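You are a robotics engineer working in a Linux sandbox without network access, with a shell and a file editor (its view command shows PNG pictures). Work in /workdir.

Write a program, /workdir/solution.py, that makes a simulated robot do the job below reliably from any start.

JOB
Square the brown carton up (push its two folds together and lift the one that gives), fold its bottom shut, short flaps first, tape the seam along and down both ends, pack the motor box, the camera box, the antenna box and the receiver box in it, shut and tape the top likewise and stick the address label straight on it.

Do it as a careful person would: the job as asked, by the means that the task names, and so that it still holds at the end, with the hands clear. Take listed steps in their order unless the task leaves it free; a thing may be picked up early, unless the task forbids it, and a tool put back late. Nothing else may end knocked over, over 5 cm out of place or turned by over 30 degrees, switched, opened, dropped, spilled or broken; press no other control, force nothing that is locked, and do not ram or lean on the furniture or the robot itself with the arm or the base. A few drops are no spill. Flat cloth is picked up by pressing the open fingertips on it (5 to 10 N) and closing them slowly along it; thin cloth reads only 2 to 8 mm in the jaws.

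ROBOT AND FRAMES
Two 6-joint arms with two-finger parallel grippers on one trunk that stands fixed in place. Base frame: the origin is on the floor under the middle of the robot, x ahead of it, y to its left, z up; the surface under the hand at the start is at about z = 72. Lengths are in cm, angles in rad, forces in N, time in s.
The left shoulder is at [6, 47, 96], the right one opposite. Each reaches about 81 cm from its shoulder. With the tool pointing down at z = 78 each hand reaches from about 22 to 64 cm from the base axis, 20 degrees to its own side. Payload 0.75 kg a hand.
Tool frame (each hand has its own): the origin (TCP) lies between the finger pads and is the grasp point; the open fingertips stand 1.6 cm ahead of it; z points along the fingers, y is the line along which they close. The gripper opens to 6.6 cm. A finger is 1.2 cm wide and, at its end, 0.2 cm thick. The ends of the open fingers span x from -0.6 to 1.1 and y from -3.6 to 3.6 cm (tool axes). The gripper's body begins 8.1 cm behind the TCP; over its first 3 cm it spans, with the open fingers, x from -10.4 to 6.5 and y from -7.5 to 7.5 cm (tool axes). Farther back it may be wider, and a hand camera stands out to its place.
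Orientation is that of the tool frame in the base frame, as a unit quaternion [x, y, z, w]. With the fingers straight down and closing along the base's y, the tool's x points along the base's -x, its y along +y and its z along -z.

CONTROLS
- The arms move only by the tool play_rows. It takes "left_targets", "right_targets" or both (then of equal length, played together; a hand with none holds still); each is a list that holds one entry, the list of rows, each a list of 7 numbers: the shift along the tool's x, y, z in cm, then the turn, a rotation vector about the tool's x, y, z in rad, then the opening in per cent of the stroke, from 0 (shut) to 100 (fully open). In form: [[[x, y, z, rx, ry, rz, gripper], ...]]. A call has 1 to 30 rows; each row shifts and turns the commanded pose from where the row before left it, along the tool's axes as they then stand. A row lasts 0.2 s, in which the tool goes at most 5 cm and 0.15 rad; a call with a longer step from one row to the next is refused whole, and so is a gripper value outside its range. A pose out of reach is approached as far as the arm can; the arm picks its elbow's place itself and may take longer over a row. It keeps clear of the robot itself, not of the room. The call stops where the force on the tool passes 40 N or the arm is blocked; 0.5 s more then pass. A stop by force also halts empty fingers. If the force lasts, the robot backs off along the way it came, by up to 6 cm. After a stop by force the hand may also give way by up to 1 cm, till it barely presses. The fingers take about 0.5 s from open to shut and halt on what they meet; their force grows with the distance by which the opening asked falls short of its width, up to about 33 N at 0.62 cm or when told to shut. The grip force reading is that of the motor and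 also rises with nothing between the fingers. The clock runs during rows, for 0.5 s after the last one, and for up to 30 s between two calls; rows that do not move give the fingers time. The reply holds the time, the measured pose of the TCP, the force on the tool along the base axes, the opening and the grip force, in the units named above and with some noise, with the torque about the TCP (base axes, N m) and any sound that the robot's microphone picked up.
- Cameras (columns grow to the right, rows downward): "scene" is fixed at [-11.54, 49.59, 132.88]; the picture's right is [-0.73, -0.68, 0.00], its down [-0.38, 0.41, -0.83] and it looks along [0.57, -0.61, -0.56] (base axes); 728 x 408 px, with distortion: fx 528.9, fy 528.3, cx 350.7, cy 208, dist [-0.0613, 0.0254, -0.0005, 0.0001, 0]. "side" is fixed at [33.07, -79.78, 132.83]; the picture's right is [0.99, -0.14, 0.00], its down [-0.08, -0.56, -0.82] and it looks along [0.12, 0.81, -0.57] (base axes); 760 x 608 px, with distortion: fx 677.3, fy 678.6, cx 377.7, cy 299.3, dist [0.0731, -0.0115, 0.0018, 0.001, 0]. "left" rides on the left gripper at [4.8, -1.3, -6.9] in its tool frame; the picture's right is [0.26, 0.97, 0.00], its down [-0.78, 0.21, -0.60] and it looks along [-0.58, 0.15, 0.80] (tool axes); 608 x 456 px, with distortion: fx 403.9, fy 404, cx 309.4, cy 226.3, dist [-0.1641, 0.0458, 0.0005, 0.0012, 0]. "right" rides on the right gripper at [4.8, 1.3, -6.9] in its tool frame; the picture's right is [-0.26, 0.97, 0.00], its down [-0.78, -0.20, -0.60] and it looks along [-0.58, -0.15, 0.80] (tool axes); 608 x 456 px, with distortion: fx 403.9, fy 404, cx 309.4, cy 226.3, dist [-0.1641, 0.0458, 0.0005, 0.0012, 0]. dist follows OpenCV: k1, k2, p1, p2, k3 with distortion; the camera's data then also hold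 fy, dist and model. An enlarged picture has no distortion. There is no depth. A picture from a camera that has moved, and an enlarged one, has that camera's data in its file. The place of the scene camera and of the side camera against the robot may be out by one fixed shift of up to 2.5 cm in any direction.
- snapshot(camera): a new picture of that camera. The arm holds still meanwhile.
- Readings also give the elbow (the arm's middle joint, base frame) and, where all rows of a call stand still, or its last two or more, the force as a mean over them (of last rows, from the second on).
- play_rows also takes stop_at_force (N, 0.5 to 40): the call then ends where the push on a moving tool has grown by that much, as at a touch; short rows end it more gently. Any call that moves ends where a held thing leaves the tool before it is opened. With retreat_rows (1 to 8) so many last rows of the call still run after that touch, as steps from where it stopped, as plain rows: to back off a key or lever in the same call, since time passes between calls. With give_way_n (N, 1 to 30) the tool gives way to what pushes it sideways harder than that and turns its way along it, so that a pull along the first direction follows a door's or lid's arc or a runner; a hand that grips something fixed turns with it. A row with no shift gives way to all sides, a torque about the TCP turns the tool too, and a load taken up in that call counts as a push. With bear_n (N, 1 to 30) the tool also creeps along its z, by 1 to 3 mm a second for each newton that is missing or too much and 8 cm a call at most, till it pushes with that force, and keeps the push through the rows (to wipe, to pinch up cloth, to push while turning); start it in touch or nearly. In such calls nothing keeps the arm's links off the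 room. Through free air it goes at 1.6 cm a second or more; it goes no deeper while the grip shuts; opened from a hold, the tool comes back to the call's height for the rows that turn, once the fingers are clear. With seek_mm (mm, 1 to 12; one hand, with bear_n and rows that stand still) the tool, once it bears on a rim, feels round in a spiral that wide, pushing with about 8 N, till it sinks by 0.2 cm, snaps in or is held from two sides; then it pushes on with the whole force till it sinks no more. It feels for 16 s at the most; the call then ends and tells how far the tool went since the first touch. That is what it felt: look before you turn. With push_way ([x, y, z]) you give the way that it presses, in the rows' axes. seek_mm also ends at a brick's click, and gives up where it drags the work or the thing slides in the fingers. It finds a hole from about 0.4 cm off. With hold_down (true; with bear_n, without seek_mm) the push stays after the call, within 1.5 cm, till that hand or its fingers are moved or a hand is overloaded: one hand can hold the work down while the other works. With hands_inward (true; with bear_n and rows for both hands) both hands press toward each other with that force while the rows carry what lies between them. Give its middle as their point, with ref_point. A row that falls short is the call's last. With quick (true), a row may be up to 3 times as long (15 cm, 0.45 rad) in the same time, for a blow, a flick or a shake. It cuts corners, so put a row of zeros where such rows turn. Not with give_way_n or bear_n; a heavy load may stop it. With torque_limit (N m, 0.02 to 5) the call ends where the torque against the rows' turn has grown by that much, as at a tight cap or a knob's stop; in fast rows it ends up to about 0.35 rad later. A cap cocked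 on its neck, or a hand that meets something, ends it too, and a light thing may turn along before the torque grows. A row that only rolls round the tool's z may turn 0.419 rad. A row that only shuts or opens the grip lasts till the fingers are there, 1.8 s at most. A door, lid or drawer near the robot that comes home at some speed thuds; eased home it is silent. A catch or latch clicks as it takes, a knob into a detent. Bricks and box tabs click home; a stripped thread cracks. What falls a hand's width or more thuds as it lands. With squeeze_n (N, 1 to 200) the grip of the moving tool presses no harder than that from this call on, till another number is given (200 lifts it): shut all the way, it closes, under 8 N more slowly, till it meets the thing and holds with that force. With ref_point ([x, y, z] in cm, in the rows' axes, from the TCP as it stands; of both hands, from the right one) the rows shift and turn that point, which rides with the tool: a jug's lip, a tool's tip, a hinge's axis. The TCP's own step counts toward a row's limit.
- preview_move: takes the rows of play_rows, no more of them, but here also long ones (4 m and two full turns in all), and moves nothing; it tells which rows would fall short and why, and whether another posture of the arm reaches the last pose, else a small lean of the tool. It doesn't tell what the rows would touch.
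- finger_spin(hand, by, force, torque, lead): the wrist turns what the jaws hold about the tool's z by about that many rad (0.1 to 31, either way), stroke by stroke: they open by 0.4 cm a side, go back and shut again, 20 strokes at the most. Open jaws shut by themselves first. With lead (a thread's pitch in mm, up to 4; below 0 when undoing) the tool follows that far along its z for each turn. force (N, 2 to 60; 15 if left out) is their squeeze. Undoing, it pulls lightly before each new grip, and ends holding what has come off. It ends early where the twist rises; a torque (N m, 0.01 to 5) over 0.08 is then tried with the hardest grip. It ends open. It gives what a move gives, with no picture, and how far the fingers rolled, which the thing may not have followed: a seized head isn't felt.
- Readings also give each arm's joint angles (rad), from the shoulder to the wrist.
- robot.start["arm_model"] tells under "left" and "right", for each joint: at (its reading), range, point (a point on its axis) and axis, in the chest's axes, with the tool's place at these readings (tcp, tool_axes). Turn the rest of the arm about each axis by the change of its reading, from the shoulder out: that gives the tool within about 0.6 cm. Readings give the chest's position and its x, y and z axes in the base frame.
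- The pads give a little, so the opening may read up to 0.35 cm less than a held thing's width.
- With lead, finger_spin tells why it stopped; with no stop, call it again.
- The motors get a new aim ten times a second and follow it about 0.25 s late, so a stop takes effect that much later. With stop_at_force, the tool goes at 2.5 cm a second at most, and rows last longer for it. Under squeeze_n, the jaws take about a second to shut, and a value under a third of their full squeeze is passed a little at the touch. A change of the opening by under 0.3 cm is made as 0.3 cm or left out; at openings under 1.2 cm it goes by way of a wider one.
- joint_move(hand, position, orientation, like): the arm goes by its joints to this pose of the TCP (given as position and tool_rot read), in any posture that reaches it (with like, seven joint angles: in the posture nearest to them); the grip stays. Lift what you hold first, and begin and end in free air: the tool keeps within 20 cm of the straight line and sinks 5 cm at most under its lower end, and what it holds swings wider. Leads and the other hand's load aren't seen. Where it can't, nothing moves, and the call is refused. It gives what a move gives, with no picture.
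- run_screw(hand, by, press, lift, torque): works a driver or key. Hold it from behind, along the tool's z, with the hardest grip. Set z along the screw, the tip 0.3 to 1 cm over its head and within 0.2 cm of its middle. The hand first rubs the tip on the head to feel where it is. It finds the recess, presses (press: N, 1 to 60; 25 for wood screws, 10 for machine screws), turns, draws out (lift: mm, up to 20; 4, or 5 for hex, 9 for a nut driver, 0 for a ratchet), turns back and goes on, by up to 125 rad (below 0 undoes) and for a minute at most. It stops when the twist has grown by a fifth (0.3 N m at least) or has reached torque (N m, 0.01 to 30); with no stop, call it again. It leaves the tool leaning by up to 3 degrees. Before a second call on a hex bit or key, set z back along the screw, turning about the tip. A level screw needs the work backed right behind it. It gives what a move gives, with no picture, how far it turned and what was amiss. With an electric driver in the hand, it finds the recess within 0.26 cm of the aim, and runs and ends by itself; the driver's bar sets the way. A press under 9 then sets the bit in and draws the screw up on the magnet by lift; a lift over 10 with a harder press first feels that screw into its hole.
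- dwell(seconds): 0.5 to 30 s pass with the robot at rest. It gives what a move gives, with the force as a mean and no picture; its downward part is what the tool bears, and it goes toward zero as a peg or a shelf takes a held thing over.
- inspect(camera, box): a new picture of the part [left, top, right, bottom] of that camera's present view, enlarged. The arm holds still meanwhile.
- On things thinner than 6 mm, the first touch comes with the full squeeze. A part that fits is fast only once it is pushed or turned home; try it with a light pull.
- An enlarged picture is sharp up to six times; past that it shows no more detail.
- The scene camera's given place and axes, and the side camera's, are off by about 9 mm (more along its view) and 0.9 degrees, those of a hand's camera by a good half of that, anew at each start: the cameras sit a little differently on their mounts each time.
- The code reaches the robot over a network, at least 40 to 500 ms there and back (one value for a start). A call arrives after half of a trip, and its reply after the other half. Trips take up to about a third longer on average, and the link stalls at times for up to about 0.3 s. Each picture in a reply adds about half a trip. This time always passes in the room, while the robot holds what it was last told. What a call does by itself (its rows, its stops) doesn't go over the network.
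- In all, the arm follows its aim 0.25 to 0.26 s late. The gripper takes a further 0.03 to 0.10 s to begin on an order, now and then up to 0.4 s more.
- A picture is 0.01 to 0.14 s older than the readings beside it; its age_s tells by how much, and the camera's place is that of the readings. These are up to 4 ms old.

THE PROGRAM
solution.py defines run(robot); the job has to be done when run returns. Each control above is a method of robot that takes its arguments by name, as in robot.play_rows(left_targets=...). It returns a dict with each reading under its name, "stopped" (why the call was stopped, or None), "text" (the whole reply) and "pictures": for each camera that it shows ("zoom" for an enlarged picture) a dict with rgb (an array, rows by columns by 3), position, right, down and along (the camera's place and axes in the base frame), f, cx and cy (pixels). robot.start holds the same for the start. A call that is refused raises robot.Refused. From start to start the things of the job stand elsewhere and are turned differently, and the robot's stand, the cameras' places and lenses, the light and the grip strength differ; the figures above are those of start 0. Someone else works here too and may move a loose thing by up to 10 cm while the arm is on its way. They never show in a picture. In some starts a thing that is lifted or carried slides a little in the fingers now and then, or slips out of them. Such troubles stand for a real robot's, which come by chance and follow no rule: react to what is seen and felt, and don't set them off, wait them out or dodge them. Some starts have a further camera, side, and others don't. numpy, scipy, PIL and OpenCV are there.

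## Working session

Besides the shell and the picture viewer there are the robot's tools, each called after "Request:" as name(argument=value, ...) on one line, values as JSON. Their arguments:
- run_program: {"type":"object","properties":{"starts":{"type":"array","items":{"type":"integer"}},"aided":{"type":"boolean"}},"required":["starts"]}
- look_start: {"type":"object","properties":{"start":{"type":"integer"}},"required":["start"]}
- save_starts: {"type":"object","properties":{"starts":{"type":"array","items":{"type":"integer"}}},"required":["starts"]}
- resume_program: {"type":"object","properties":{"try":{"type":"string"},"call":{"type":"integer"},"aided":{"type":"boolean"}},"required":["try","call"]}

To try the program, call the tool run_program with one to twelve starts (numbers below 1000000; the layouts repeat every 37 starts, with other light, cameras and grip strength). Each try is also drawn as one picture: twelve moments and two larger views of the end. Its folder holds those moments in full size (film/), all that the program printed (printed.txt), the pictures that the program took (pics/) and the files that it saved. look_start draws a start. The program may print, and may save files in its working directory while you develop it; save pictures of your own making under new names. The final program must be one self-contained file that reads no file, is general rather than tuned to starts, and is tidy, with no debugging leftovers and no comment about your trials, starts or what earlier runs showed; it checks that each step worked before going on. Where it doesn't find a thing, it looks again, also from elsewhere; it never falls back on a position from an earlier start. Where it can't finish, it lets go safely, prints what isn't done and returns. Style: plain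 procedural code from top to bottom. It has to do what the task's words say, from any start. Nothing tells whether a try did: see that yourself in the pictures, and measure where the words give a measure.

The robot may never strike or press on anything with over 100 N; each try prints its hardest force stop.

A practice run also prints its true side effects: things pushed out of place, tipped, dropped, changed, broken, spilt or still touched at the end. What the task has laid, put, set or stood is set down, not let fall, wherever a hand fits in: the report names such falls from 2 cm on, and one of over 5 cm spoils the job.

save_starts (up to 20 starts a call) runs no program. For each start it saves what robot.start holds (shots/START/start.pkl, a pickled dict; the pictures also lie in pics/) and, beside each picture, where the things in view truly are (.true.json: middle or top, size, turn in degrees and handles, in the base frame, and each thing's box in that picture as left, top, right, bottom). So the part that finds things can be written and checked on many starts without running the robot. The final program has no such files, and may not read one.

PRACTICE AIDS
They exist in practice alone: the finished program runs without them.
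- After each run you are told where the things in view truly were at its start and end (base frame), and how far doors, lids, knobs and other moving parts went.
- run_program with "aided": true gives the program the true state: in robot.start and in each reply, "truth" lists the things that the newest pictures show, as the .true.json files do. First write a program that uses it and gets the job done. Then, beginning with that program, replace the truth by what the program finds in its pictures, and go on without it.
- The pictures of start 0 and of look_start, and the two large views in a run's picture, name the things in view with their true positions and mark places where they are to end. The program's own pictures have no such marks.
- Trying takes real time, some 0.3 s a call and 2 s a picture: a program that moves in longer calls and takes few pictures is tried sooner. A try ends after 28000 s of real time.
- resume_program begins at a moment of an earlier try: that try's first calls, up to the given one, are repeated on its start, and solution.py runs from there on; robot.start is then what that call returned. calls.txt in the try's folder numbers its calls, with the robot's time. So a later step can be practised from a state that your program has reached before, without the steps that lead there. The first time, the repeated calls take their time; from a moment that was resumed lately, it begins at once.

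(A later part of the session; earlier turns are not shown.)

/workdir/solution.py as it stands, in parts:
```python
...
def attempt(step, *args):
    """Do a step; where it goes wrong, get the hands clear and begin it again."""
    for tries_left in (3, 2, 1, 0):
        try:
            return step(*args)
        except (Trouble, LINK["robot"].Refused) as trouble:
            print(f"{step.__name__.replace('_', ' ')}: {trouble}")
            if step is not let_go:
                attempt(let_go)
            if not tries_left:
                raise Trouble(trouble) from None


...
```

```bash
cd /workdir; cat bak/src_1405/7_turn.py | sed -n 1,75p; grep -n "def turn_over" -A40 bak/src_1405/7_turn.py; cat src/6_square.py
```

```text
# ---------------------------------------------------------------- turning the carton

def choose_bench():
    """The place of the table where the standing carton and both hands have the most room."""
    u, options = -Y, []
    swept = np.vstack([(15.5 * CIRCLE + Z * z) @ frame(u, Z).T + 17 * Z for z in (-11.6, -6, 0, 6, 11.6)] + [14 * CIRCLE + Z * z for z in (1, 7)])
    for foot in (vec(x, y, TABLE) for x in np.arange(37, 42) for y in range(-17, -7)):
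        rooms = [clearance(hand, [clamp_pose(hand, foot + rise * Z, u, roll, 0, back) for back in (0, 2.5)], OPEN, ("carton",))
                 for hand in HANDS for rise, roll in ((12.6, 85), (9.1, 75), (9, 255))]
        options.append((min(gap(foot + swept, ("table", "carton")), *rooms, 2.2) - 0.1 * abs(foot[0] - 39.5) - 0.05 * abs(foot[1] + 10), foot))
    JOB["bench"] = max(options, key=lambda option: option[0])[1]


def clamp(point, yaw, rolls, tilt, back=0.0, force=0.0):
    u = heading(yaw)
    return {hand: at(*clamp_pose(hand, point, u, roll, tilt, back), push=-SIDE[hand] * force * u) for hand, roll in zip(HANDS, rolls)}


def check_clamp():
    print('   span', norm(pose("left")[0] - pose("right")[0]))
    if abs(norm(pose("left")[0] - pose("right")[0]) - LENGTH) > 1.6:
        raise Trouble("the hands do not hold the carton")


def roll_carton(start, end, height, openings, force):
    """Clamp the carton between the hands, roll it over at a height and set it down; start and end are (point, yaw, rolls, tilt)."""
    def part_way(k, z):
        point, *angles = (a + (b - a) * k for a, b in zip(start, end))
        return vec(*point[:2], z), *angles

    reach({hand: at(tip + 5 * Z, tool, openings[hand]) for hand, (tip, tool, _, _) in clamp(*start, 3).items()})
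    move(clamp(*start, 2))
    settle(*HANDS)
    move(clamp(*start, 0.2), *[clamp(*start, 0.2, force)] * 3, clamp(start[0] + 1.5 * Z, *start[1:], 0.2, force), speed=0.6)
    check_clamp()
    lifted = [clamp(*part_way(k, height), 0.2, force) for k in np.linspace(0, 1, int(max(end[2] - start[2]) / 10) + 2)]
    move(*lifted, clamp(*part_way(1, end[0][2] + 1.2), 0.2, force), speed=1.5, swing=0.09)
    check_clamp()
    move(*[clamp(*end, 0.2, force)] * 2, *[clamp(*end, 0.2)] * 2, clamp(*end, 1.5), speed=0.6)
    move(clamp(*end, 3), clamp(end[0] + 5 * Z, *end[1:], 3.5))


def find_rolled_carton(views, radius):
    """Find the carton near the bench, lying or standing, whichever fits the pictures better."""
    fits = []
    for lying in (True, False):
        set_carton(x=JOB["bench"][0], y=JOB["bench"][1], yaw=-90, lying=lying, shear=90)
        fits += [JOB["carton"]] if find_carton((), views, radius) else []
    set_carton(**max(fits, key=lambda carton: carton["match"], default={}))
    return bool(fits)


def stand_up():
    """Square the lying carton and stand it on the bench with its bottom flaps up; the shut left hand is only a pivot."""
    bench = JOB["bench"]
    for _ in range(4):
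        if "rolled" in JOB:
            locate("carton", find_rolled_carton, HANDS, bench + 12 * Z, 42, -Y)
        if not JOB["carton"]["lying"]:
            return
        square_up()
        start = carton_frame(JOB["carton"])[0] + 0.8 * Z, JOB["carton"]["yaw"], vec(12, 12), 7
        JOB["rolled"] = True
        roll_carton(start, (bench + vec(0.8, 0, 12.6), -90, vec(85, 106), 0), 89, dict(left=0, right=OPEN), 8)
        set_carton(x=bench[0], y=bench[1], yaw=-90, lying=False, shear=90)
    raise Trouble("the carton does not roll over")


def corner_hold(hand, point, yaw, skew, tilt, back, force, lead):
    """A hand astride one of two opposite upright edges; `yaw` is the seam's way to the left and `skew`, 1 or -1, picks the diagonal."""
    s, corner, bisector = SIDE[hand], turn(Z, yaw) @ vec(LENGTH, skew * BREADTH, 0) / 2, yaw + 45 * skew
    facing = (bisector + 95) / 2
    inward = s * heading(facing)
    tip = point - s * (corner - 2 * heading(2 * bisector - facing)) - (0.4 + back) * inward
    return at(tip, frame(inward * cos(tilt) - Z * sin(tilt), np.cross(Z, inward)), 4, s * force * turn(Z, -lead) @ unit(corner))
140:def turn_over():
141-    """Turn the carton from its taped bottom up to its open top up."""
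142-    middle, _ = centre_carton()
143-    bench = JOB["bench"]
144-    roll_carton((middle - 3.5 * Z, JOB["carton"]["yaw"], vec(75, 75), 0), (bench + 9 * Z, -90, vec(255, 255), 0), 92, dict(left=OPEN, right=OPEN), 7)
145-    set_carton(x=bench[0], y=bench[1], yaw=-90, **{**UNFOLDED, "under": 90})
146-
147-
# ---------------------------------------------------------------- squaring the carton up

PIVOT, SWING, FRONT_WALL = 11.0, 14.9, 7.6
OVERFOLD = 135


def locate_flat_carton():
    middle = JOB["flat carton"][0]
    locate("carton", lambda views, radius: find_flat_carton(views, middle, radius), HANDS, middle, 46)
    middle, yaw = JOB["flat carton"]
    x, y, _ = middle - FRONT_WALL * heading(yaw)
    JOB["carton"] = dict(x=x, y=y, yaw=yaw, lying=True, shear=2, **UNFOLDED)


def locate_carton(*free):
    """Look at the carton with the free hands; returns its middle and u."""
    middle, axes = carton_frame(JOB["carton"])
    line = None if JOB["carton"]["lying"] else axes[:, 0] * np.sign(-axes[1, 0])
    locate("carton", partial(find_carton, free), [hand for hand in HANDS if not busy(hand)], middle, 42, line)
    return carton_frame(JOB["carton"])[0], heading(JOB["carton"]["yaw"])


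def carton_foot():
    """The point of the table under the carton's lowest wall or its bottom, and u."""
    return vec(JOB["carton"]["x"], JOB["carton"]["y"], TABLE), heading(JOB["carton"]["yaw"])


def stop_pose(foot, u, back=0.0, lean=32):
    """The left hand's shut fingertips at the left fold of the carton whose lower wall has its middle at `foot`."""
    return foot - (PIVOT + 0.2 + back) * u + 0.15 * Z, frame(u * sin(lean) - Z * cos(lean), -u)


def right_fold(foot, u, shear):
    return foot + (PIVOT + SWING * cos(shear)) * u + (CARD + SWING * sin(shear)) * Z


def lift_pose(foot, u, shear, back=0.0):
    """The right hand's fingertips side by side, their edges on the right fold."""
    return right_fold(foot, u, shear) + (0.4 + back) * u - 0.55 * Z, frame(-u * sin(24) - Z * cos(24), np.cross(u, Z))


def astride_pose(foot, u, shear, back=0.0, down=0.7):
    """The right hand astride the right fold: one finger on the wall below it and the other on the wall above."""
    tool = frame(-u * sin(28) - Z * cos(28), -u)
    return right_fold(foot, u, shear) + back * u - down * Z + tool @ vec(0, 1.8, np.interp(shear, (60, 90), (1, 0))), tool


def clamp_pose(hand, point, u, roll, tilt, back=0.0):
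    """Fingertips on an end wall, on the line through a point; at roll 0 the hand's back camera is up, at 90 away from the robot."""
    s, rolled = SIDE[hand], turn(u, -roll)
    return point + s * (LENGTH / 2 + 0.2 + back) * u, frame(-s * u * cos(tilt) - rolled @ Z * sin(tilt), -s * rolled @ np.cross(Z, u))


def squaring_room(middle, yaw):
    """How much room the carton and the hands have to square it up at a place."""
    u = heading(yaw)
    foot = middle - FRONT_WALL * u
    folded = carton_faces(dict(x=foot[0], y=foot[1], yaw=yaw, lying=True, shear=OVERFOLD, **UNFOLDED))
    edges = np.linspace(folded, np.roll(folded, 1, axis=1), 9).reshape(-1, 3)
    rooms = [gap(edges, ("table", "carton")),
             clearance("left", [stop_pose(foot, u, 1.5), stop_pose(foot, u, -1), stop_pose(foot, u, 1.5, 45)], 0, ("carton",)),
             clearance("right", [lift_pose(foot, u, shear, 1.5) for shear in (2, 20, 50, 88)], 2.4, ("carton",)),
             clearance("right", [astride_pose(foot, u, shear, 2) for shear in (25, 60, 100, OVERFOLD)], 3.6, ("carton",))]
    rooms += [clearance(hand, [clamp_pose(hand, foot + 8.6 * Z, u, 12, 7, back) for back in (0, 2.5)], OPEN, ("carton",)) for hand in HANDS]
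    return min(rooms)


def pressing(hand, point, place):
    """The pose in which a hand's shut fingertips bear on a point of the flat carton when that lies at a place."""
    middle, yaw = place
    tip = middle + turn(Z, yaw) @ point
    outward = unit((tip - shoulder(hand)) * (1, 1, 0))
    lean = np.interp(norm(tip - shoulder(hand)), (57, 66), (0, 14))
    return tip, frame(outward * sin(lean) - Z * cos(lean), np.cross(Z, outward))


def drag(points, places):
    """Slide the flat carton through places; `points` tells for one or both hands where they bear on it."""
    poses = [{hand: pressing(hand, point, place) for hand, point in points.items()} for place in places]
    travel({hand: (inverse(hand, *above(*poses[0][hand], 5)) if hand in points else REST, 0) for hand in HANDS})
    move({hand: at(tip + 1.2 * Z) for hand, (tip, _) in poses[0].items()})
    settle(*points, within=0.4)
    stages = [{hand: at(tip, push=-5 * Z) for hand, (tip, _) in poses[0].items()}] * 2
    for before, after in zip(poses, poses[1:]):
        stages.append({hand: at(tip, tool, push=3 * unit(tip - before[hand][0]) - 5 * Z) for hand, (tip, tool) in after.items()})
    move(*stages, speed=1.2)
    move({hand: at(push=NONE) for hand in points}, {hand: at(*above(*poses[-1][hand], 5)) for hand in points})


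def place_flat_carton():
    """Slide the flat carton to where it lies across the robot with room all round."""
    goals = [(vec(x, y, TABLE), yaw) for x in (39.5, 37.5, 41.5) for y in range(-16, -35, -2) for yaw in (-90, -83, -97)]
    rooms = [min(squaring_room(*goal), 3) for goal in goals]
    for _ in range(6):
        locate_flat_carton()
        middle, yaw = JOB["flat carton"]
        merits = [clear - 0.04 * norm(place - middle) - 0.15 * abs(place[0] - 39.5) - 0.04 * abs(turned + 90)
                  for clear, (place, turned) in zip(rooms, goals)]
        goal, turned = goals[np.argmax(merits)]
        if abs(yaw + 90) < 13 and 35.5 < middle[0] < 46 and squaring_room(middle, yaw) > min(1.5, max(rooms) - 0.7):
            return
        places = [(middle + (goal - middle) * k, yaw + (turned - yaw) * k) for k in np.linspace(0, 1, 7)]
        ways = []
        for point in (vec(-15, v, 0.8) for v in (0, -4.5, 4.5, -9, 9)):
            good = [tip[0] > 31 and clearance("left", [(tip, tool), above(tip, tool, 5)], 0, ("carton",)) > 1
                    for tip, tool in (pressing("left", point, place) for place in places)]
            ways.append(((good + [False]).index(False), point))
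        count, point = max(ways, key=lambda way: way[0])
        if count >= 3:
            drag({"left": point, "right": vec(7, 0, 1.15)}, places[:count])
        else:
            toward = goal - middle if norm(goal - middle) > 3 else 4 * Y
            drag({"right": vec(1, 0, 1.15)}, [(middle + toward * k, yaw) for k in (0, 0.2, 1)])
    raise Trouble("the flat carton does not slide to where there is room")


def open_carton():
    """Push the two folds together and lift the right one till the walls stand upright; returns whether it gave.

    It gives only when the fingertips bear on the cut edge of the card, so their height is taken from a touch on the table.
    """
    foot, u = carton_foot()
    starts = {"left": stop_pose(foot, u, 0.9), "right": lift_pose(foot, u, 2, 1.3)}
    reach({hand: at(*above(*start, 7), opening) for (hand, start), opening in zip(starts.items(), (0, 2.4))})
    move({hand: at(tip + 1.5 * Z) for hand, (tip, _) in starts.items()})
    settle(*HANDS)
    move({hand: at(tip - 0.45 * Z) for hand, (tip, _) in starts.items()}, speed=0.6)
    stop, start = (tip + (pose(hand)[0] - tip) * Z for hand, (tip, _) in starts.items())
    rise = 0.16
    for _ in range(4):
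        move({"left": at(stop + 0.05 * Z, push=NONE), "right": at(start + rise * Z, push=NONE)}, {"right": at(start + rise * Z - 0.7 * u)})
        settle("right", within=0.06)
        move({"right": at(start + rise * Z - 3 * u)}, {"left": at(push=3 * u), "right": at(push=-3 * u)}, speed=0.6)
        error = (pose("right")[0] - start)[2] - 0.24
        if abs(error) < 0.11:
            break
        rise -= 0.8 * error
    span = norm(pose("right")[0] - pose("left")[0])
    nose = pose("right")[0] - 0.6 * u - right_fold(foot, u, 2)

    def stages(shears, forces):
        tips = [right_fold(foot, u, shear) + nose for shear in shears]
        return [{"left": at(push=force * u), "right": at(tip, push=force * unit(stop - tip))} for tip, force in zip(tips, forces)]

    move(*stages((2, 6, 12, 18, 24, 32, 40), (10, 14, 15, 12, 9, 6, 4)), speed=0.7)
    gave = 1.1 < span - norm(pose("right")[0] - pose("left")[0]) < 3.6
    if gave:
        move(*stages(range(48, 89, 8), [4] * 6), *stages(range(80, 23, -8), [1] * 8), speed=1.3)
    else:
        move(*stages((30, 15, 4), (3, 3, 1)), speed=1.3)
    move({hand: at(aim(hand)[0] + 2.5 * SIDE[hand] * u + Z, push=NONE) for hand in HANDS})
    return gave


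def raise_carton():
    """Push the half-open carton just past upright against the left hand and bear down on it with the right."""
    (foot, u), shear = carton_foot(), JOB["carton"]["shear"]
    reach({"left": at(*above(*stop_pose(foot, u, 1, 45), 7), 0), "right": at(*above(*astride_pose(foot, u, shear, 2), 6), 3.6)})
    move({"left": at(stop_pose(foot, u, 0.7)[0] + 1.5 * Z), "right": at(*above(*astride_pose(foot, u, shear, 2), 1))})
    settle(*HANDS)
    foot = foot - 0.5 * u
    move({"left": at(stop_pose(foot, u, 0.2)[0], push=-2 * Z), "right": at(*astride_pose(foot, u, shear, 2))}, speed=0.7)
    move(*[{"left": at(push=4 * u - 2 * Z),
            "right": at(*astride_pose(foot, u, angle, -0.3), push=-5 * u - np.interp(angle, (75, 97), (2, 11)) * Z)}
           for angle in np.linspace(shear, 97, 9)], speed=1.1)
    move({"left": at(push=NONE), "right": at(push=-4 * u - 13 * Z)}, speed=0.6)
    shift("left", -8 * u + 14 * Z)
    set_carton(x=foot[0], y=foot[1], shear=97)


def overfold_carton():
    """Fold the carton over the other way, so that it springs back nearer to square."""
    if JOB["carton"]["shear"] < 70:
        raise_carton()
    else:
        (foot, u), shear = carton_foot(), JOB["carton"]["shear"]
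        reach({"right": at(*above(*astride_pose(foot, u, shear, 1.5), 4), 3.6)})
        move({"right": at(*astride_pose(foot, u, shear, 0.6, 0))}, {"right": at(*astride_pose(foot, u, shear, 0.3, 0.5), push=-8 * Z)}, speed=0.8)
    (foot, u), shear = carton_foot(), JOB["carton"]["shear"]
    over = [at(*astride_pose(foot, u, angle, np.interp(angle, (97, 120), (0, 1)), 0.6), push=-np.interp(angle, (102, 125), (13, 5)) * Z)
            for angle in np.linspace(shear + 3, OVERFOLD, 10)]
    back = [at(*astride_pose(foot, u, angle, 1.4 + (OVERFOLD - angle) / 30, 0.8 - (OVERFOLD - angle) / 40), push=NONE)
            for angle in range(OVERFOLD - 5, 84, -10)]
    crease = [at(push=-12 * Z)] * 25
    move(*[{"right": target} for target in over + crease + back + [at(back[-1][0] + 5 * u + 3 * Z)]], speed=1.4)
    set_carton(shear=85)


def open_up():
    for _ in range(5):
        place_flat_carton()
        if open_carton():
            return set_carton(shear=30)
    raise Trouble("the carton's fold does not give")


def square_up():
    for least in (88.5, 88.5, 88, 87, 86, 86, 86):
        locate_carton("shear")
        if JOB["carton"]["shear"] > least:
            return
        overfold_carton()
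    raise Trouble("the carton does not stay square")
```

```bash
cd /workdir; cat dev/harness.py; cat dev/r; cat dev/mk; cat dev/lg
```

```text
# ================= development harness
import pickle, time, traceback
np.set_printoptions(precision=2,suppress=True,linewidth=200)
DEV=dict(T={},n=0,views=[],fresh={},t0=time.time())
def _note(r):
    DEV['fresh']={t['name']:t for t in r.get('truth') or []}
    for n,t in DEV['fresh'].items(): DEV['T'][n]=dict(t,at=r.get('time_s',LINK.get('reply',{}).get('time_s',0)))
class Spy:
    def __init__(s,robot): s.robot=robot; s.start=robot.start; s.Refused=robot.Refused; _note(robot.start)
    def __getattr__(s,name):
        f=getattr(s.robot,name)
        def g(**k):
            DEV['n']+=1; t0=time.time(); r=f(**k); _note(r)
            if time.time()-t0>60:
                print('SLOW call',DEV['n'],name,'%.0f s'%(time.time()-t0)); DEV['slow']=DEV.get('slow',0)+time.time()-t0; DEV['troubles'].append('slow@%d'%DEV['n'])
                if DEV['slow']>400: raise SystemExit('SLOW')
            for l in r.get('text','').split('\n'):
                if l.startswith('heard'): print('     ',r.get('time_s'),l[:90])
            if r.get('stopped'): print('     ',r['time_s'],'STOP',r['stopped'])
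            return r
        return g
_picture=picture
def picture(hand):
    v=_picture(hand)
    d={k:x for k,x in v.items() if k in('hand','lens','read','eye','axes','arms')}
    d.update(jpg=cv2.imencode('.png',v['rgb'])[1],hid=np.packbits(v['hidden']),truth=dict(DEV['T']),fresh=list(DEV['fresh']),t=LINK['reply']['time_s'],n=DEV['n'],
             q={h:read_joints(h) for h in HANDS},w={h:width(h) for h in HANDS},ARM={h:dict(ARM[h]) for h in HANDS},WORLD=dict(WORLD),tag=DEV.get('tag'),job={k:x for k,x in JOB.items()})
    pickle.dump(d,open('view_%04d.pkl'%DEV['n'],'wb'))
    return v
def checkpoint(name):
    pickle.dump(dict(ARM=ARM,WORLD=WORLD,JOB=JOB,reply={k:v for k,v in LINK['reply'].items() if k!='pictures'},n=DEV['n'],T=DEV['T']),open(f'ck_{name}.pkl','wb'))
    print(f'CHECKPOINT {name} call {DEV["n"]} t={LINK["reply"]["time_s"]} real={time.time()-DEV["t0"]:.0f}')
def restore(robot,path):
    c=pickle.load(open('/workdir/runs/'+path,'rb')); WORLD.clear(); ARM.update(c['ARM']); WORLD.update(c['WORLD']); JOB.update(c['JOB']); DEV.update(n=c['n'],T=c['T'])
    LINK.update(robot=Spy(robot),reply=c['reply'],heard=[]); k=JOB.get('carton',{})
    for h in HANDS: ARM[h].setdefault('holds',None)
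    d=max(norm(np.subtract(robot.start[h+'_position'],c['reply'][h+'_position'])) for h in HANDS)
    if d>1: raise SystemExit('REPLAY DIVERGED %.1f'%d)
    if 'short' in k: k.update(left=k['short'],right=k.pop('short'),near=k['long'],far=k.pop('long'))
def show(tag,*hs):
    r=LINK['reply']
    for h in hs or HANDS:
        p=pose(h)[0]; print(f"   {tag} t={r['time_s']} {h[0]} p={p.round(1)} p-aim={p-aim(h)[0]} lag={(lag(h)*1000).round().astype(int)} F={np.round(r[h+'_contact_force'])} w={width(h)}")
def spy(cam='scene'):
    LINK['robot'].snapshot(camera=cam)
def angles():
    T=DEV['T']; ab={'left':'L','right':'R','front':'F','back':'B','bottom':'b','top':'t','wall':'W','flap':''}; now=LINK['reply']['time_s']
    c=T.get('brown carton',{})
    print('   carton',c.get('centre'),c.get('yaw'),c.get('tilt'),' '.join(''.join(ab[w] for w in n.split()[2:])+('=%g' if t['at']>=now-0.5 else '~%g')%t['now'] for n,t in sorted(T.items()) if 'now' in t and n.startswith('brown') and ('top' if JOB['carton']['under'] else 'bottom') in n))
def now(): return LINK['reply']['time_s']
def _watch(fn,key,truth,period,off=lambda t:0,dyaw=0):
    f=globals()[fn]
    def g(*a):
        t0=time.process_time(); ok=f(*a); k=key or a[0]; t=DEV['T'].get(truth or k)
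        if not ok: print('    ',now(),fn,k,'NOT FOUND q=%.2f'%DEV.get('q',9))
        elif t: print('    ',now(),k,'err',(JOB[k][0]-t['centre']-off(t))[:2].round(1),'yaw %.1f'%wrap(JOB[k][1]-t['yaw']-dyaw,90 if k=='motor box' else period),'q=%.2f'%DEV.get('q',9),'cpu %.1f'%(time.process_time()-t0),'' if (truth or k) in DEV['fresh'] else '(old)')
        return ok
    globals()[fn]=g
_fit=fit
def fit(*a,**k):
    r=_fit(*a,**k); DEV['q']=r[1]; return r
_watch('find_box',None,None,180); _watch('find_flat_carton','flat carton','brown carton',360,lambda t:7.6*heading(t['yaw']))
_watch('find_label','label','address label',360,dyaw=90); _watch('find_gun','gun','red tape gun',360)
_fc=find_carton
def find_carton(*a):
    t0=time.process_time(); ok=_fc(*a); c=JOB['carton']; t=DEV['T'].get('brown carton'); m,ax=carton_frame(c); e=''
    if t and 'brown carton' in DEV['fresh']:
        fronts=[m+sg*(BREADTH/2-0.18)*(ax@heading(c['shear'])) for sg in(1,-1)]; e=min((f-t['centre'] for f in fronts),key=norm).round(1); e=f"err {e} yaw {wrap(c['yaw']-t['yaw'],180):.1f}"
    print('    ',now(),'carton','' if ok else 'NOT FOUND',' '.join('%s %.1f'%(k,c[k]) for k in('x','y','yaw')),*('%s%.0f'%(k[0].upper(),c[k]) for k in a[0]),e,'q=%.2f cpu %.1f'%(DEV['q'],time.process_time()-t0)); return ok
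MOCK=__import__('os').getcwd()=='/tmp/mock'
_print=print; _log=open('log.txt','w',buffering=1); DEV.update(depth=0,seen={},skip=None,troubles=[],stop=None,ck=None)
def print(*a,**k):
    _print(*a,file=_log,**k)
    if MOCK or DEV.get('loud'): _print(*a)
_run,_attempt,_connect=run,attempt,connect
class Enough(Exception): pass
def attempt(step,*a):
    if DEV['depth'] or step is let_go: return _attempt(_noting(step),*a) if step is not let_go else _attempt(step,*a)
    n=step.__name__; DEV['seen'][n]=DEV['seen'].get(n,0)+1; tag=n+str(DEV['seen'][n])
    if DEV['skip']:
        if DEV['skip']!=tag and not (n=='park_box' and DEV['skip'].startswith(n)): return
        DEV['skip']=None; restore(LINK['robot'].robot,DEV['ck'])
    elif DEV['stop']==tag: raise Enough()
    else: checkpoint(tag)
    DEV['depth']+=1; DEV['step']=tag
    try: return _attempt(_noting(step),*a)
    finally:
        DEV['depth']-=1
        if 'carton' in JOB and not MOCK: angles()
def _noting(step):
    def f(*a):
        try: return step(*a)
        except (Trouble,LINK['robot'].Refused) as e:
            tb=traceback.extract_tb(e.__traceback__); DEV['troubles'].append('%s@%d %s: %s'%(DEV['step'],DEV['n'],'>'.join(x.name for x in tb[2:5]),str(e)[:60]))
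            print('TROUBLE',now(),'call',DEV['n'],' > '.join('%s:%d'%(x.name,x.lineno) for x in tb[1:]),e)
            if not MOCK: spy(); show('at')
            raise
    f.__name__=step.__name__; return f
def connect(robot):
    if DEV['ck']: restore(robot,DEV['ck'])
    else: _connect(Spy(robot))
def whole(robot,ck=None,stop=None):
    DEV.update(ck=ck,skip=ck and ck.split('/ck_')[1][:-4],stop=stop); _run(robot); checkpoint('end')
def run(robot):
    try: main(robot)
    except Enough: checkpoint(DEV['stop'])
    except Exception:
        e=traceback.format_exc(); print(e); _print(e[-500:])
    _print('END',DEV.get('step'),'t',LINK['reply']['time_s'],'calls',DEV['n'],'real %.0f'%(time.time()-DEV['t0']),*['\n '+t for t in DEV['troubles'][:6]])
if __import__('os').getcwd()=='/tmp/mock':
    def locate(name,find,hands,point,far,line=None):
        postures={hand: ARM[hand]["q"] if hand in hands or busy(hand) else REST for hand in HANDS}
        for hand in hands:
            q,eye=viewpoint(hand,point,far,postures[OTHER[hand]],[],line)
            if q is None: print('MOCK: no viewpoint',name,hand)
            else: postures[hand]=q
        travel({hand: (q, OPEN) for hand, q in postures.items() if not busy(hand)})
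        if name=='carton' and JOB.get('carton',{}).get('shear',0)>80: set_carton(shear=90)
        return []
    def settle(*a,**k): pass
    def learn(hand): pass
    def spy(cam=0): pass
    def angles(): pass
    def check_hold(*a): pass
def true_carton():
    t=DEV['T']['brown carton']; c=JOB['carton']; m,ax=carton_frame(c); yaw=c['yaw']+wrap(t['yaw']-c['yaw'],180); u=heading(yaw); v=np.cross(Z,u)
    return min((np.array(t['centre'])+sg*7.65*v for sg in(1,-1)),key=lambda p:norm(p-m)),u,v
def see(tag):
    spy(); t=DEV['T']['red tape gun']; c=np.array(t['centre']); d=c-t['handles'][0]; tip,tool=pose('right'); old='' if 'red tape gun' in DEV['fresh'] else 'OLD'
    if 'hung' in JOB and ARM['right']['load'] is not None:
        gz=unit(np.cross(d,tool[:,1])); gx=turn(gz,-10.3)@unit(d); gy=np.cross(gz,gx); P=c+14.4*gx-5.05*gy; l=gx@tool; s=''
        if 'carton' in JOB: M,u,v=true_carton(); r=P-M-5.5*Z; s='uvz %s'%vec(r@u,r@v,r[2]).round(1)
        print('  %s t=%s roller'%(tag,now()),s,'swivel %.1f (%.1f) play %.1f'%(np.degrees(np.arctan2(l[0],l[2])),JOB['hung'][0],np.degrees(np.arcsin(l[1]))),'off model',((P-tip)@tool-ARM['right']['point']).round(1),'F',np.round(LINK['reply']['right_contact_force']),'w',width('right'),'grip',LINK['reply']['right_grasp_force'],old)
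    else: print('  ',tag,'gun',t['centre'],t['yaw'],t.get('tilt'),old)
def tapes():
    for n,t in DEV['T'].items():
        if 'tape' in n and n!='red tape gun': print('   TAPE',{k:x for k,x in t.items() if k!='box'})
if __import__('os').getcwd()=='/tmp/mock':
    def find_gun(*a): return True
    def find_box(*a): return True
    def find_label(*a): return True
    def picture(h): return {}
    def measure_gun(): note_gun(float(__import__('os').environ.get('SW',-6)),1.8,0.9)
    def check_gun(): pass
    def see(t): pass
    def pose(hand): return aim(hand)
def log():
    if __import__('os').getcwd()=='/tmp/mock': return
    spy(); M,u,v=true_carton(); print('   M',M,'yaw %.0f'%bearing(u),'tilt',DEV['T']['brown carton']['tilt'],*[f"{h[0]} uvz={((pose(h)[0]-M)@np.column_stack([u,v,Z])).round(1)} err={(pose(h)[0]-aim(h)[0]).round(1)}" for h in HANDS])
def gunlog(tag):
    if __import__('os').getcwd()=='/tmp/mock': return
    spy(); t=DEV['T']['red tape gun']; tip,tool=pose('right'); print('  ',tag,'handle in tool',((np.array(t['handles'][0])-tip)@tool).round(1),'centre',((np.array(t['centre'])-tip)@tool).round(1),'c',t['centre'],'yaw',t['yaw'],'tilt',t.get('tilt'),'w',width('right'),'err',(tip-aim('right')[0]).round(1),'F',np.round(LINK['reply']['right_contact_force']),'' if 'red tape gun' in DEV['fresh'] else 'OLD')
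def boxes():
    if __import__('os').getcwd()=='/tmp/mock': return
    M,u,v=true_carton()
    for n in BOXES:
        t=DEV['T'][n]; print('   ',n,((np.array(t['centre'])-M)@np.column_stack([u,v,Z])+(0,0,M[2]-BOXES[n][1][2]/2)).round(1),'yaw %.0f'%wrap(t['yaw']-bearing(u),180),'tilt',t.get('tilt'),'' if n in DEV['fresh'] else 'OLD',end=';')
    print()
def lab(tag):
    if __import__('os').getcwd()=='/tmp/mock': return
    spy(); t=DEV['T']['address label']; M,u,v=true_carton(); ax=np.column_stack([u,v,Z])
    print('   label',tag,((np.array(t['centre'])-M)@ax).round(1),'askew %.0f'%wrap(t['yaw']+90-bearing(u),180),'tilt',t.get('tilt'),t.get('foot_top_z'),'left tip',((pose('left')[0]-M)@ax).round(1),'M',M.round(1),'' if 'address label' in DEV['fresh'] else 'OLD')
if __import__('os').getcwd()=='/tmp/mock':
    def sees_laid_label(slope): JOB["laid"]=label_place(JOB["pinch"][0]),0; return True
    def agreement(*a): return 1,1
def twlog(tag,plan):
    if __import__('os').getcwd()=='/tmp/mock': return
    spy(); t=DEV['T']['brown carton']; u=heading(t['yaw']); d=lambda f:f('left')[0]-f('right')[0]; m=lambda f:(f('left')[0]+f('right')[0])/2
    print('   tw',tag,'plan %.1f'%plan,'true-plan %.1f'%wrap(t['yaw']-plan,180),'hands-aim %.1f'%wrap(bearing(d(pose))-bearing(d(aim))),'span %.1f'%(norm(d(pose))-norm(d(aim))),'mid err',(m(pose)-m(aim)).round(1),'mid',m(pose).round(1),'true',(t['centre']+7.65*np.cross(u,Z)).round(1))
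def flog(tag):
    if MOCK: return
    spy(); M,u,v=true_carton(); print('  ',tag,*[f"{h[0]} err={((pose(h)[0]-aim(h)[0])@np.column_stack([u,v,Z])).round(1)}" for h in HANDS],end=''); angles()
_play=play
def play(tracks,**o):
    k=DEV.get('film')
    if not k or MOCK or o: return _play(tracks,**o)
    n=max(len(t) for t in tracks.values())
    for i in range(0,n,k):
        _play({h:t[i:i+k] or t[-1:] for h,t in tracks.items()}); T=DEV['T']
        if ARM['right']['holds']==('gun',): see('f%d'%DEV['n']); continue
        spy(); c=T['brown carton']
        print('   film',DEV['n'],c['centre'],c['yaw'],c['tilt'],'S',T.get('brown carton right wall',{}).get('now'),*[f"{h[0]} {pose(h)[0].round(1)} e{(pose(h)[0]-aim(h)[0]).round(1)}" for h in HANDS])
def filmed(name,k):
    f=globals()[name]
    def g(*a,**kw):
        DEV['film']=k
        try: return f(*a,**kw)
        finally: DEV['film']=0
    g.__name__=name; globals()[name]=g
_travel=travel
def travel(g):
    k=DEV.get('film'); DEV['film']=0
    try: return _travel(g)
    finally: DEV['film']=k
_settle=settle
def settle(*a,**kw):
    k=DEV.get('film'); DEV['film']=0
    try: return _settle(*a,**kw)
    finally: DEV['film']=k
#!/bin/bash
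# r [ck [stop]] : build the whole-job dev version; FILM="name:rows ..." films steps
cd /workdir; python3 - "$@" > dev/m0.py <<'P'
import sys,os
a=sys.argv[1:]+['','']
print("def main(robot):")
for f in os.environ.get('FILM','').split(): print("    filmed(%r,%s)"%tuple(f.split(':')))
print("    DEV['loud']=%r; whole(robot,%r,%r)"%(bool(os.environ.get('LOUD')),a[0] if a[0] not in('','-') else None,a[1] or None))
P
dev/mk dev/m0.py
#!/bin/bash
cd /workdir; (for f in $(ls src/[0-9]*.py | LC_ALL=C sort); do cat $f; done; if [ -n "$1" ]; then cat dev/harness.py "$@"; fi) > solution.py; python3 -c "import ast;ast.parse(open('solution.py').read())"; date +%H:%M:%S
#!/bin/bash
# lg RUN [from [to]] : compact log
f=$(ls -d /workdir/runs/$1*)/log.txt
awk -v a="${2:-CHECKPOINT}" -v b="${3:-NEVERMATCH}" '$0~a&&!on{on=1} on&&$0~b{exit} on' $f | grep -v "^   at t=" | sed -E 's/^ +//; s/ +/ /g; s/ cpu [0-9.]+//' | cut -c1-${W:-170}
```

```bash
cd /workdir; for s in 11 16 21 33 0 10 12 14 15; do echo "== $s"; W=200 dev/lg 127_start$s/ "CHECKPOINT turn_over1" "CHECKPOINT pack_box1" 2>/dev/null| head -12; done; ls runs | tail -14
```

```text
== 11
CHECKPOINT turn_over1 call 349 t=659.7 real=765
664.2 carton x 39.3 y -10.9 yaw -90.8 err [-0. 0.1 0.1] yaw -0.8 q=0.86
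ways {'left': (12, 7, 22), 'right': (12, 7, -35)} [2.28, 2.15]
span 22.557960380598637
693.2 heard: thud
694.7 STOP stopped in row 5 (right hand): the force on the tool passed its limit at 45 N (the readings are from after the stop); the commanded pose is now the measured one
TROUBLE 694.7 call 360 turn_over:1516 > roll_carton:1411 > move:414 > play:2235 > play:376 stopped in row 5 (right hand): the force on the tool passed its limit at 45 N (the readings are from after th
turn over: stopped in row 5 (right hand): the force on the tool passed its limit at 45 N (the readings are from after the stop); the commanded pose is now the measured one
705.7 carton x 35.6 y -12.4 yaw -119.7 err [ 3.9 -2.6 5. ] yaw -0.7 q=0.79
705.7 carton x 38.5 y -13.2 yaw -118.1 err [ 0.1 0.4 -0. ] yaw 0.9 q=0.87
lying [(False, np.float32(18596.625)), (True, np.float32(20356.998))]
ways {'left': (12, 7, 0), 'right': (30, 35, -35)} [-99.0, 1.798]
== 16
CHECKPOINT turn_over1 call 384 t=756.3 real=812
760.9 carton x 39.4 y -10.0 yaw -91.6 err [-0.3 -0.1 0.1] yaw -0.6 q=0.88
ways {'left': (12, 7, 22), 'right': (12, 7, -35)} [2.28, 2.15]
span 22.667367390172064
789.9 heard: thud
791.5 STOP stopped in row 5 (right hand): the force on the tool passed its limit at 49 N (the readings are from after the stop); the commanded pose is now the measured one
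TROUBLE 791.5 call 395 turn_over:1516 > roll_carton:1411 > move:414 > play:2235 > play:376 stopped in row 5 (right hand): the force on the tool passed its limit at 49 N (the readings are from after th
turn over: stopped in row 5 (right hand): the force on the tool passed its limit at 49 N (the readings are from after the stop); the commanded pose is now the measured one
802.9 carton x 34.8 y -9.5 yaw -101.8 err [ 4.1 -1. 5. ] yaw 1.2 q=0.84
802.9 carton x 37.7 y -9.9 yaw -103.6 err [-0.4 0.2 -0. ] yaw -0.6 q=0.88
lying [(False, np.float32(18258.484)), (True, np.float32(19697.967))]
ways {'left': (12, 7, 22), 'right': (30, 7, -35)} [2.28, 2.078]
== 21
CHECKPOINT turn_over1 call 397 t=711.9 real=804
716.2 carton x 40.8 y -10.2 yaw -94.8 err [0.1 0.6 0.1] yaw 0.2 q=0.91
tw eased plan 90.0 true-plan -1.0 hands-aim -0.9 span -0.4 mid err [ 0.1 -0. -0.2] mid [ 39.1 -10. 87.5] true [ 54.6 -10.7 84.6]
736.9 carton x 39.1 y -9.9 yaw -89.9 err [-0.2 0.7 0.1] yaw 1.1 q=0.93
ways {'left': (12, 7, 22), 'right': (12, 7, -35)} [2.28, 2.15]
span 22.818847707828226
765.8 STOP stopped in row 4 (right hand): the force on the tool passed its limit at 48 N (the readings are from after the stop); the commanded pose is now the measured one
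TROUBLE 765.8 call 422 turn_over:1516 > roll_carton:1411 > move:414 > play:2235 > play:376 stopped in row 4 (right hand): the force on the tool passed its limit at 48 N (the readings are from after th
turn over: stopped in row 4 (right hand): the force on the tool passed its limit at 48 N (the readings are from after the stop); the commanded pose is now the measured one
776.7 carton x 35.1 y -9.2 yaw -102.6 err [ 3.9 -0.9 5. ] yaw 0.4 q=0.87
776.7 carton x 38.4 y -9.3 yaw -102.9 err [-0.3 0.7 -0. ] yaw 0.1 q=0.92
lying [(False, np.float32(18841.828)), (True, np.float32(20183.95))]
== 33
CHECKPOINT turn_over1 call 358 t=711.6 real=792
716.4 carton x 39.8 y -10.2 yaw -96.2 err [-0.1 -0.5 0.1] yaw -2.2 q=0.86
ways {'left': (12, 7, 22), 'right': (12, 7, -35)} [2.28, 2.15]
span 22.314925372232217
746.6 STOP stopped in row 5 (right hand): the force on the tool passed its limit at 40 N (the readings are from after the stop); the commanded pose is now the measured one
TROUBLE 746.6 call 369 turn_over:1516 > roll_carton:1411 > move:414 > play:2235 > play:376 stopped in row 5 (right hand): the force on the tool passed its limit at 40 N (the readings are from after th
turn over: stopped in row 5 (right hand): the force on the tool passed its limit at 40 N (the readings are from after the stop); the commanded pose is now the measured one
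758.0 carton x 39.1 y -12.0 yaw -114.9 err [ 3.9 -2.8 5. ] yaw 0.1 q=0.80
758.0 carton x 41.9 y -12.5 yaw -114.3 err [-0.2 0. -0. ] yaw 0.7 q=0.87
lying [(False, np.float32(19366.203)), (True, np.float32(20862.719))]
ways {'left': (12, 7, 0), 'right': (30, 7, -35)} [-99.0, 2.078]
TROUBLE 758.0 call 377 turn_over:1517 > stand_up:1437 > roll_carton:1403 the hands have no room to roll the carton
== 0
CHECKPOINT turn_over1 call 378 t=702.8 real=770
707.2 carton x 38.4 y -10.4 yaw -92.4 err [-0.2 0.5 0.1] yaw 0.6 q=0.90
ways {'left': (12, 7, 22), 'right': (12, 7, -35)} [2.28, 2.15]
span 22.693754024130506
734.7 heard: thud
span 20.788710603350353
TROUBLE 736.5 call 389 turn_over:1516 > roll_carton:1412 > check_clamp:1372 the hands do not hold the carton
turn over: the hands do not hold the carton
748.0 carton NOT FOUND x 38.0 y -10.0 yaw -90.0 err [ 1.4 -0.7 0. ] yaw 14.0 q=0.75
748.0 carton NOT FOUND x 38.0 y -10.0 yaw -90.0 err [ 9. -0.7 -5. ] yaw 14.0 q=0.67
lying []
754.0 carton x 36.6 y -10.5 yaw -103.2 err [0.1 0.5 0. ] yaw 0.8 q=0.84
== 10
CHECKPOINT turn_over1 call 344 t=647.5 real=722
651.9 carton x 37.8 y -9.9 yaw -95.1 err [ 0.1 -0.4 0.1] yaw -2.1 q=0.88
ways {'left': (-45, 7, 22), 'right': (12, 7, -35)} [2.0519999999999996, 2.15]
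span 22.441612234299154
span 23.130702805541794
691.8 carton x 34.4 y -10.6 yaw -89.9 err [ 4.5 -0.7 5. ] yaw -0.9 q=0.85
691.8 carton x 37.3 y -10.1 yaw -89.4 err [-0.2 -0.2 -0. ] yaw -0.4 q=0.89
lying [(False, np.float32(18569.012)), (True, np.float32(19466.992))]
ways {'left': (-45, 7, 22), 'right': (30, 7, -35)} [2.0519999999999996, 2.078]
span 22.42706200827425
span 23.03418250345496
727.3 carton x 35.9 y -10.0 yaw -90.1 err [0.3 0.1 0. ] yaw -0.1 q=0.90
== 12
CHECKPOINT turn_over1 call 364 t=762.0 real=796
767.1 carton x 39.3 y -12.3 yaw -95.4 err [ 0.1 -0. 0.1] yaw -0.4 q=0.91
ways {'left': (-45, 7, 22), 'right': (30, 7, -35)} [2.0519999999999996, np.float64(1.7748735059395568)]
span 23.127028929080158
span 23.689732969798502
811.6 carton x 28.2 y -10.8 yaw -96.2 err [ 4.8 -0.7 5. ] yaw -0.2 q=0.87
811.6 carton x 30.9 y -10.8 yaw -95.0 err [-0.1 0.1 -0. ] yaw 1.0 q=0.93
lying [(False, np.float32(17413.646)), (True, np.float32(18453.344))]
ways {'left': (-45, 7, 22), 'right': (30, 22, -45)} [2.0519999999999996, 1.8279999999999998]
span 23.20225387769518
span 23.611558250624245
851.2 carton x 37.6 y -11.8 yaw -90.0 err [ 0.2 -0. 0. ] yaw 1.0 q=0.92
== 14
CHECKPOINT turn_over1 call 351 t=754.2 real=778
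759.1 carton x 39.2 y -8.3 yaw -94.5 err [-0.2 0.3 0.1] yaw 0.5 q=0.90
ways {'left': (-45, 7, 22), 'right': (12, 7, -35)} [2.0519999999999996, 2.15]
span 22.707795528795312
span 23.256487890696768
803.9 carton x 39.1 y -7.7 yaw -90.1 err [-0. 0.1 0. ] yaw 0.9 q=0.91
803.9 carton x 42.2 y -7.9 yaw -91.5 err [10.7 -0.1 -5. ] yaw -0.5 q=0.79
lying [(False, np.float32(21485.266)), (True, np.float32(19096.05))]
carton [31.5, -7.8, 77.2] 89.0 90 Bt=-0.8 Ft=0.8 Lt=0 Rt=-0
== 15
CHECKPOINT turn_over1 call 393 t=725.5 real=852
729.9 carton x 40.2 y -8.0 yaw -93.0 err [ 0.5 -0.4 0.1] yaw 0.0 q=0.88
ways {'left': (-45, 7, 22), 'right': (12, 22, -45)} [2.0519999999999996, np.float64(1.360313825405914)]
span 22.817299827289784
span 23.475914705743243
769.4 carton x 34.5 y -7.0 yaw -99.8 err [ 4.5 -1. 5. ] yaw 0.2 q=0.85
769.4 carton x 37.5 y -7.5 yaw -99.0 err [ 0. -0.2 -0. ] yaw 1.0 q=0.92
lying [(False, np.float32(19499.188)), (True, np.float32(20959.68))]
ways {'left': (-45, 7, 22), 'right': (50, 22, -45)} [2.0519999999999996, np.float64(0.263409819845728)]
span 22.747098087981342
span 23.406524789333993
804.1 carton x 39.8 y -7.9 yaw -86.8 err [ 0.6 -0.2 0. ] yaw 0.2 q=0.88
125_start10
126_start21
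127_start0
127_start10
127_start11
127_start12
127_start13
127_start14
127_start15
127_start16
127_start20
127_start21
127_start23
127_start33
```

```bash
cd /workdir; cp -r src bak/src_1505; FILM="roll_carton:3" dev/r 127_start11/ck_turn_over1.pkl pack_box1; sed -i 's/for tries_left in (3, 2, 1, 0):/for tries_left in (0,):/' solution.py
```

```text
15:05:16
```

Request:
resume_program(try="127_start11", call=349, aided=true)

```text
start 11: the program ran to its end; ended at 720 s after 63 calls; force stops 1, the hardest at 40 N; side effects: ct motor is still touched; ct camera is still touched; ct antenna is still touched; ct receiver is still touched; picture: runs/128_start11/film.png
truly, at the start (base frame, cm): brown carton middle [40.4, -14.9, 72.2], turned -78.0 degrees; motor box middle [29.4, 2.7, 74.0], turned 117.0 degrees; brown carton inside top [36.0, -15.8, 79.8], turned -78.0 degrees; camera box middle [43.8, 14.9, 73.8], turned -172.0 degrees; antenna box middle [42.1, 7.1, 73.4], turned 12.0 degrees; receiver box middle [40.8, 0.7, 73.2], turned 2.0 degrees; address label middle [55.0, 7.9, 79.5], turned -91.0 degrees; brown carton back bottom flap middle [34.8, -31.4, 73.1], turned to 0.0 degrees (shut 90.0, open 0.0); brown carton back wall middle [43.5, -29.6, 73.1], turned to 178.0 degrees (shut 90.0, open 0.0); brown carton right bottom flap middle [35.9, -34.8, 72.4], turned to -0.0 degrees (shut 90.0, open 0.0); brown carton front bottom flap middle [31.7, -16.7, 72.2], turned to 0.0 degrees (shut 90.0, open 0.0); brown carton right wall middle [44.2, -33.0, 72.4], turned to 2.0 degrees (shut 90.0, open 0.0); brown carton left bottom flap middle [31.4, -13.2, 72.8], turned to 0.0 degrees (shut 90.0, open 0.0); brown carton left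 wall middle [39.7, -11.5, 72.8], turned to 2.0 degrees (shut 90.0, open 0.0); brown carton back top flap middle [52.2, -27.7, 73.1], turned to 0.0 degrees (shut 90.0, open 0.0); brown carton right top flap middle [52.5, -31.2, 72.4], turned to -0.0 degrees (shut 90.0, open 0.0)
truly, at the end (base frame, cm): brown carton middle [38.6, -11.1, 72.2], turned 79.0 degrees; motor box middle [3.5, -4.7, 85.3], turned 90.0 degrees; brown carton inside top [43.0, -12.0, 79.8], turned 79.0 degrees; camera box middle [3.9, 4.6, 85.1], turned 180.0 degrees; antenna box middle [13.8, 4.6, 84.7], turned 1.0 degrees; receiver box middle [13.4, -4.7, 84.5], turned 0.0 degrees; address label middle [55.0, 7.9, 79.5], turned -91.0 degrees; brown carton left wall middle [36.5, -21.9, 79.9], turned to 88.1 degrees (shut 90.0, open 0.0); brown carton right wall middle [40.7, 0.1, 79.9], turned to 88.1 degrees (shut 90.0, open 0.0); brown carton left bottom flap middle [41.7, -19.0, 79.7], turned to 92.2 degrees (shut 90.0, open 0.0); brown carton back wall middle [38.7, -10.7, 87.5], turned to 91.9 degrees (shut 90.0, open 0.0); brown carton right top flap middle [32.4, 1.7, 79.8], turned to -0.0 degrees (shut 90.0, open 0.0); brown carton back top flap middle [30.0, -9.0, 87.6], turned to -0.7 degrees (shut 90.0, open 0.0); brown carton back bottom flap middle [43.6, -11.6, 83.7], turned to 90.3 degrees (shut 90.0, open 0.0); brown carton right bottom flap middle [44.5, -4.5, 80.0], turned to 92.0 degrees (shut 90.0, open 0.0); brown carton left top flap middle [28.2, -20.3, 79.9], turned to 0.0 degrees (shut 90.0, open 0.0)
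truly, parts that move: brown carton back bottom flap turns from 90 (shut) to 0 (open) degrees: 0 at the start, -1.3 to 90.6 on the way, 90.3 at the end; brown carton back wall turns from 90 (shut) to 0 (open) degrees: 178 at the start, 45 to 178 on the way, 91.9 at the end; brown carton right bottom flap turns from 90 (shut) to 0 (open) degrees: -0 at the start, -0 to 172 on the way, 92 at the end; brown carton front bottom flap turns from 90 (shut) to 0 (open) degrees: 0 at the start, -1.5 to 90.5 on the way, 90.4 at the end; brown carton right wall turns from 90 (shut) to 0 (open) degrees: 2 at the start, 2 to 135 on the way, 88.1 at the end; brown carton left bottom flap turns from 90 (shut) to 0 (open) degrees: 0 at the start, 0 to 172 on the way, 92.2 at the end; brown carton left wall turns from 90 (shut) to 0 (open) degrees: 2 at the start, 2 to 135 on the way, 88.1 at the end; brown carton back top flap turns from 90 (shut) to 0 (open) degrees: 0 at the start, -4.5 to 1.3 on the way, -0.7 at the end
END turn_over1 t 720.2 calls 412 real 523 
 turn_over1@408 g>roll_carton>move: stopped in row 3 (right hand): the force on the tool passed
```

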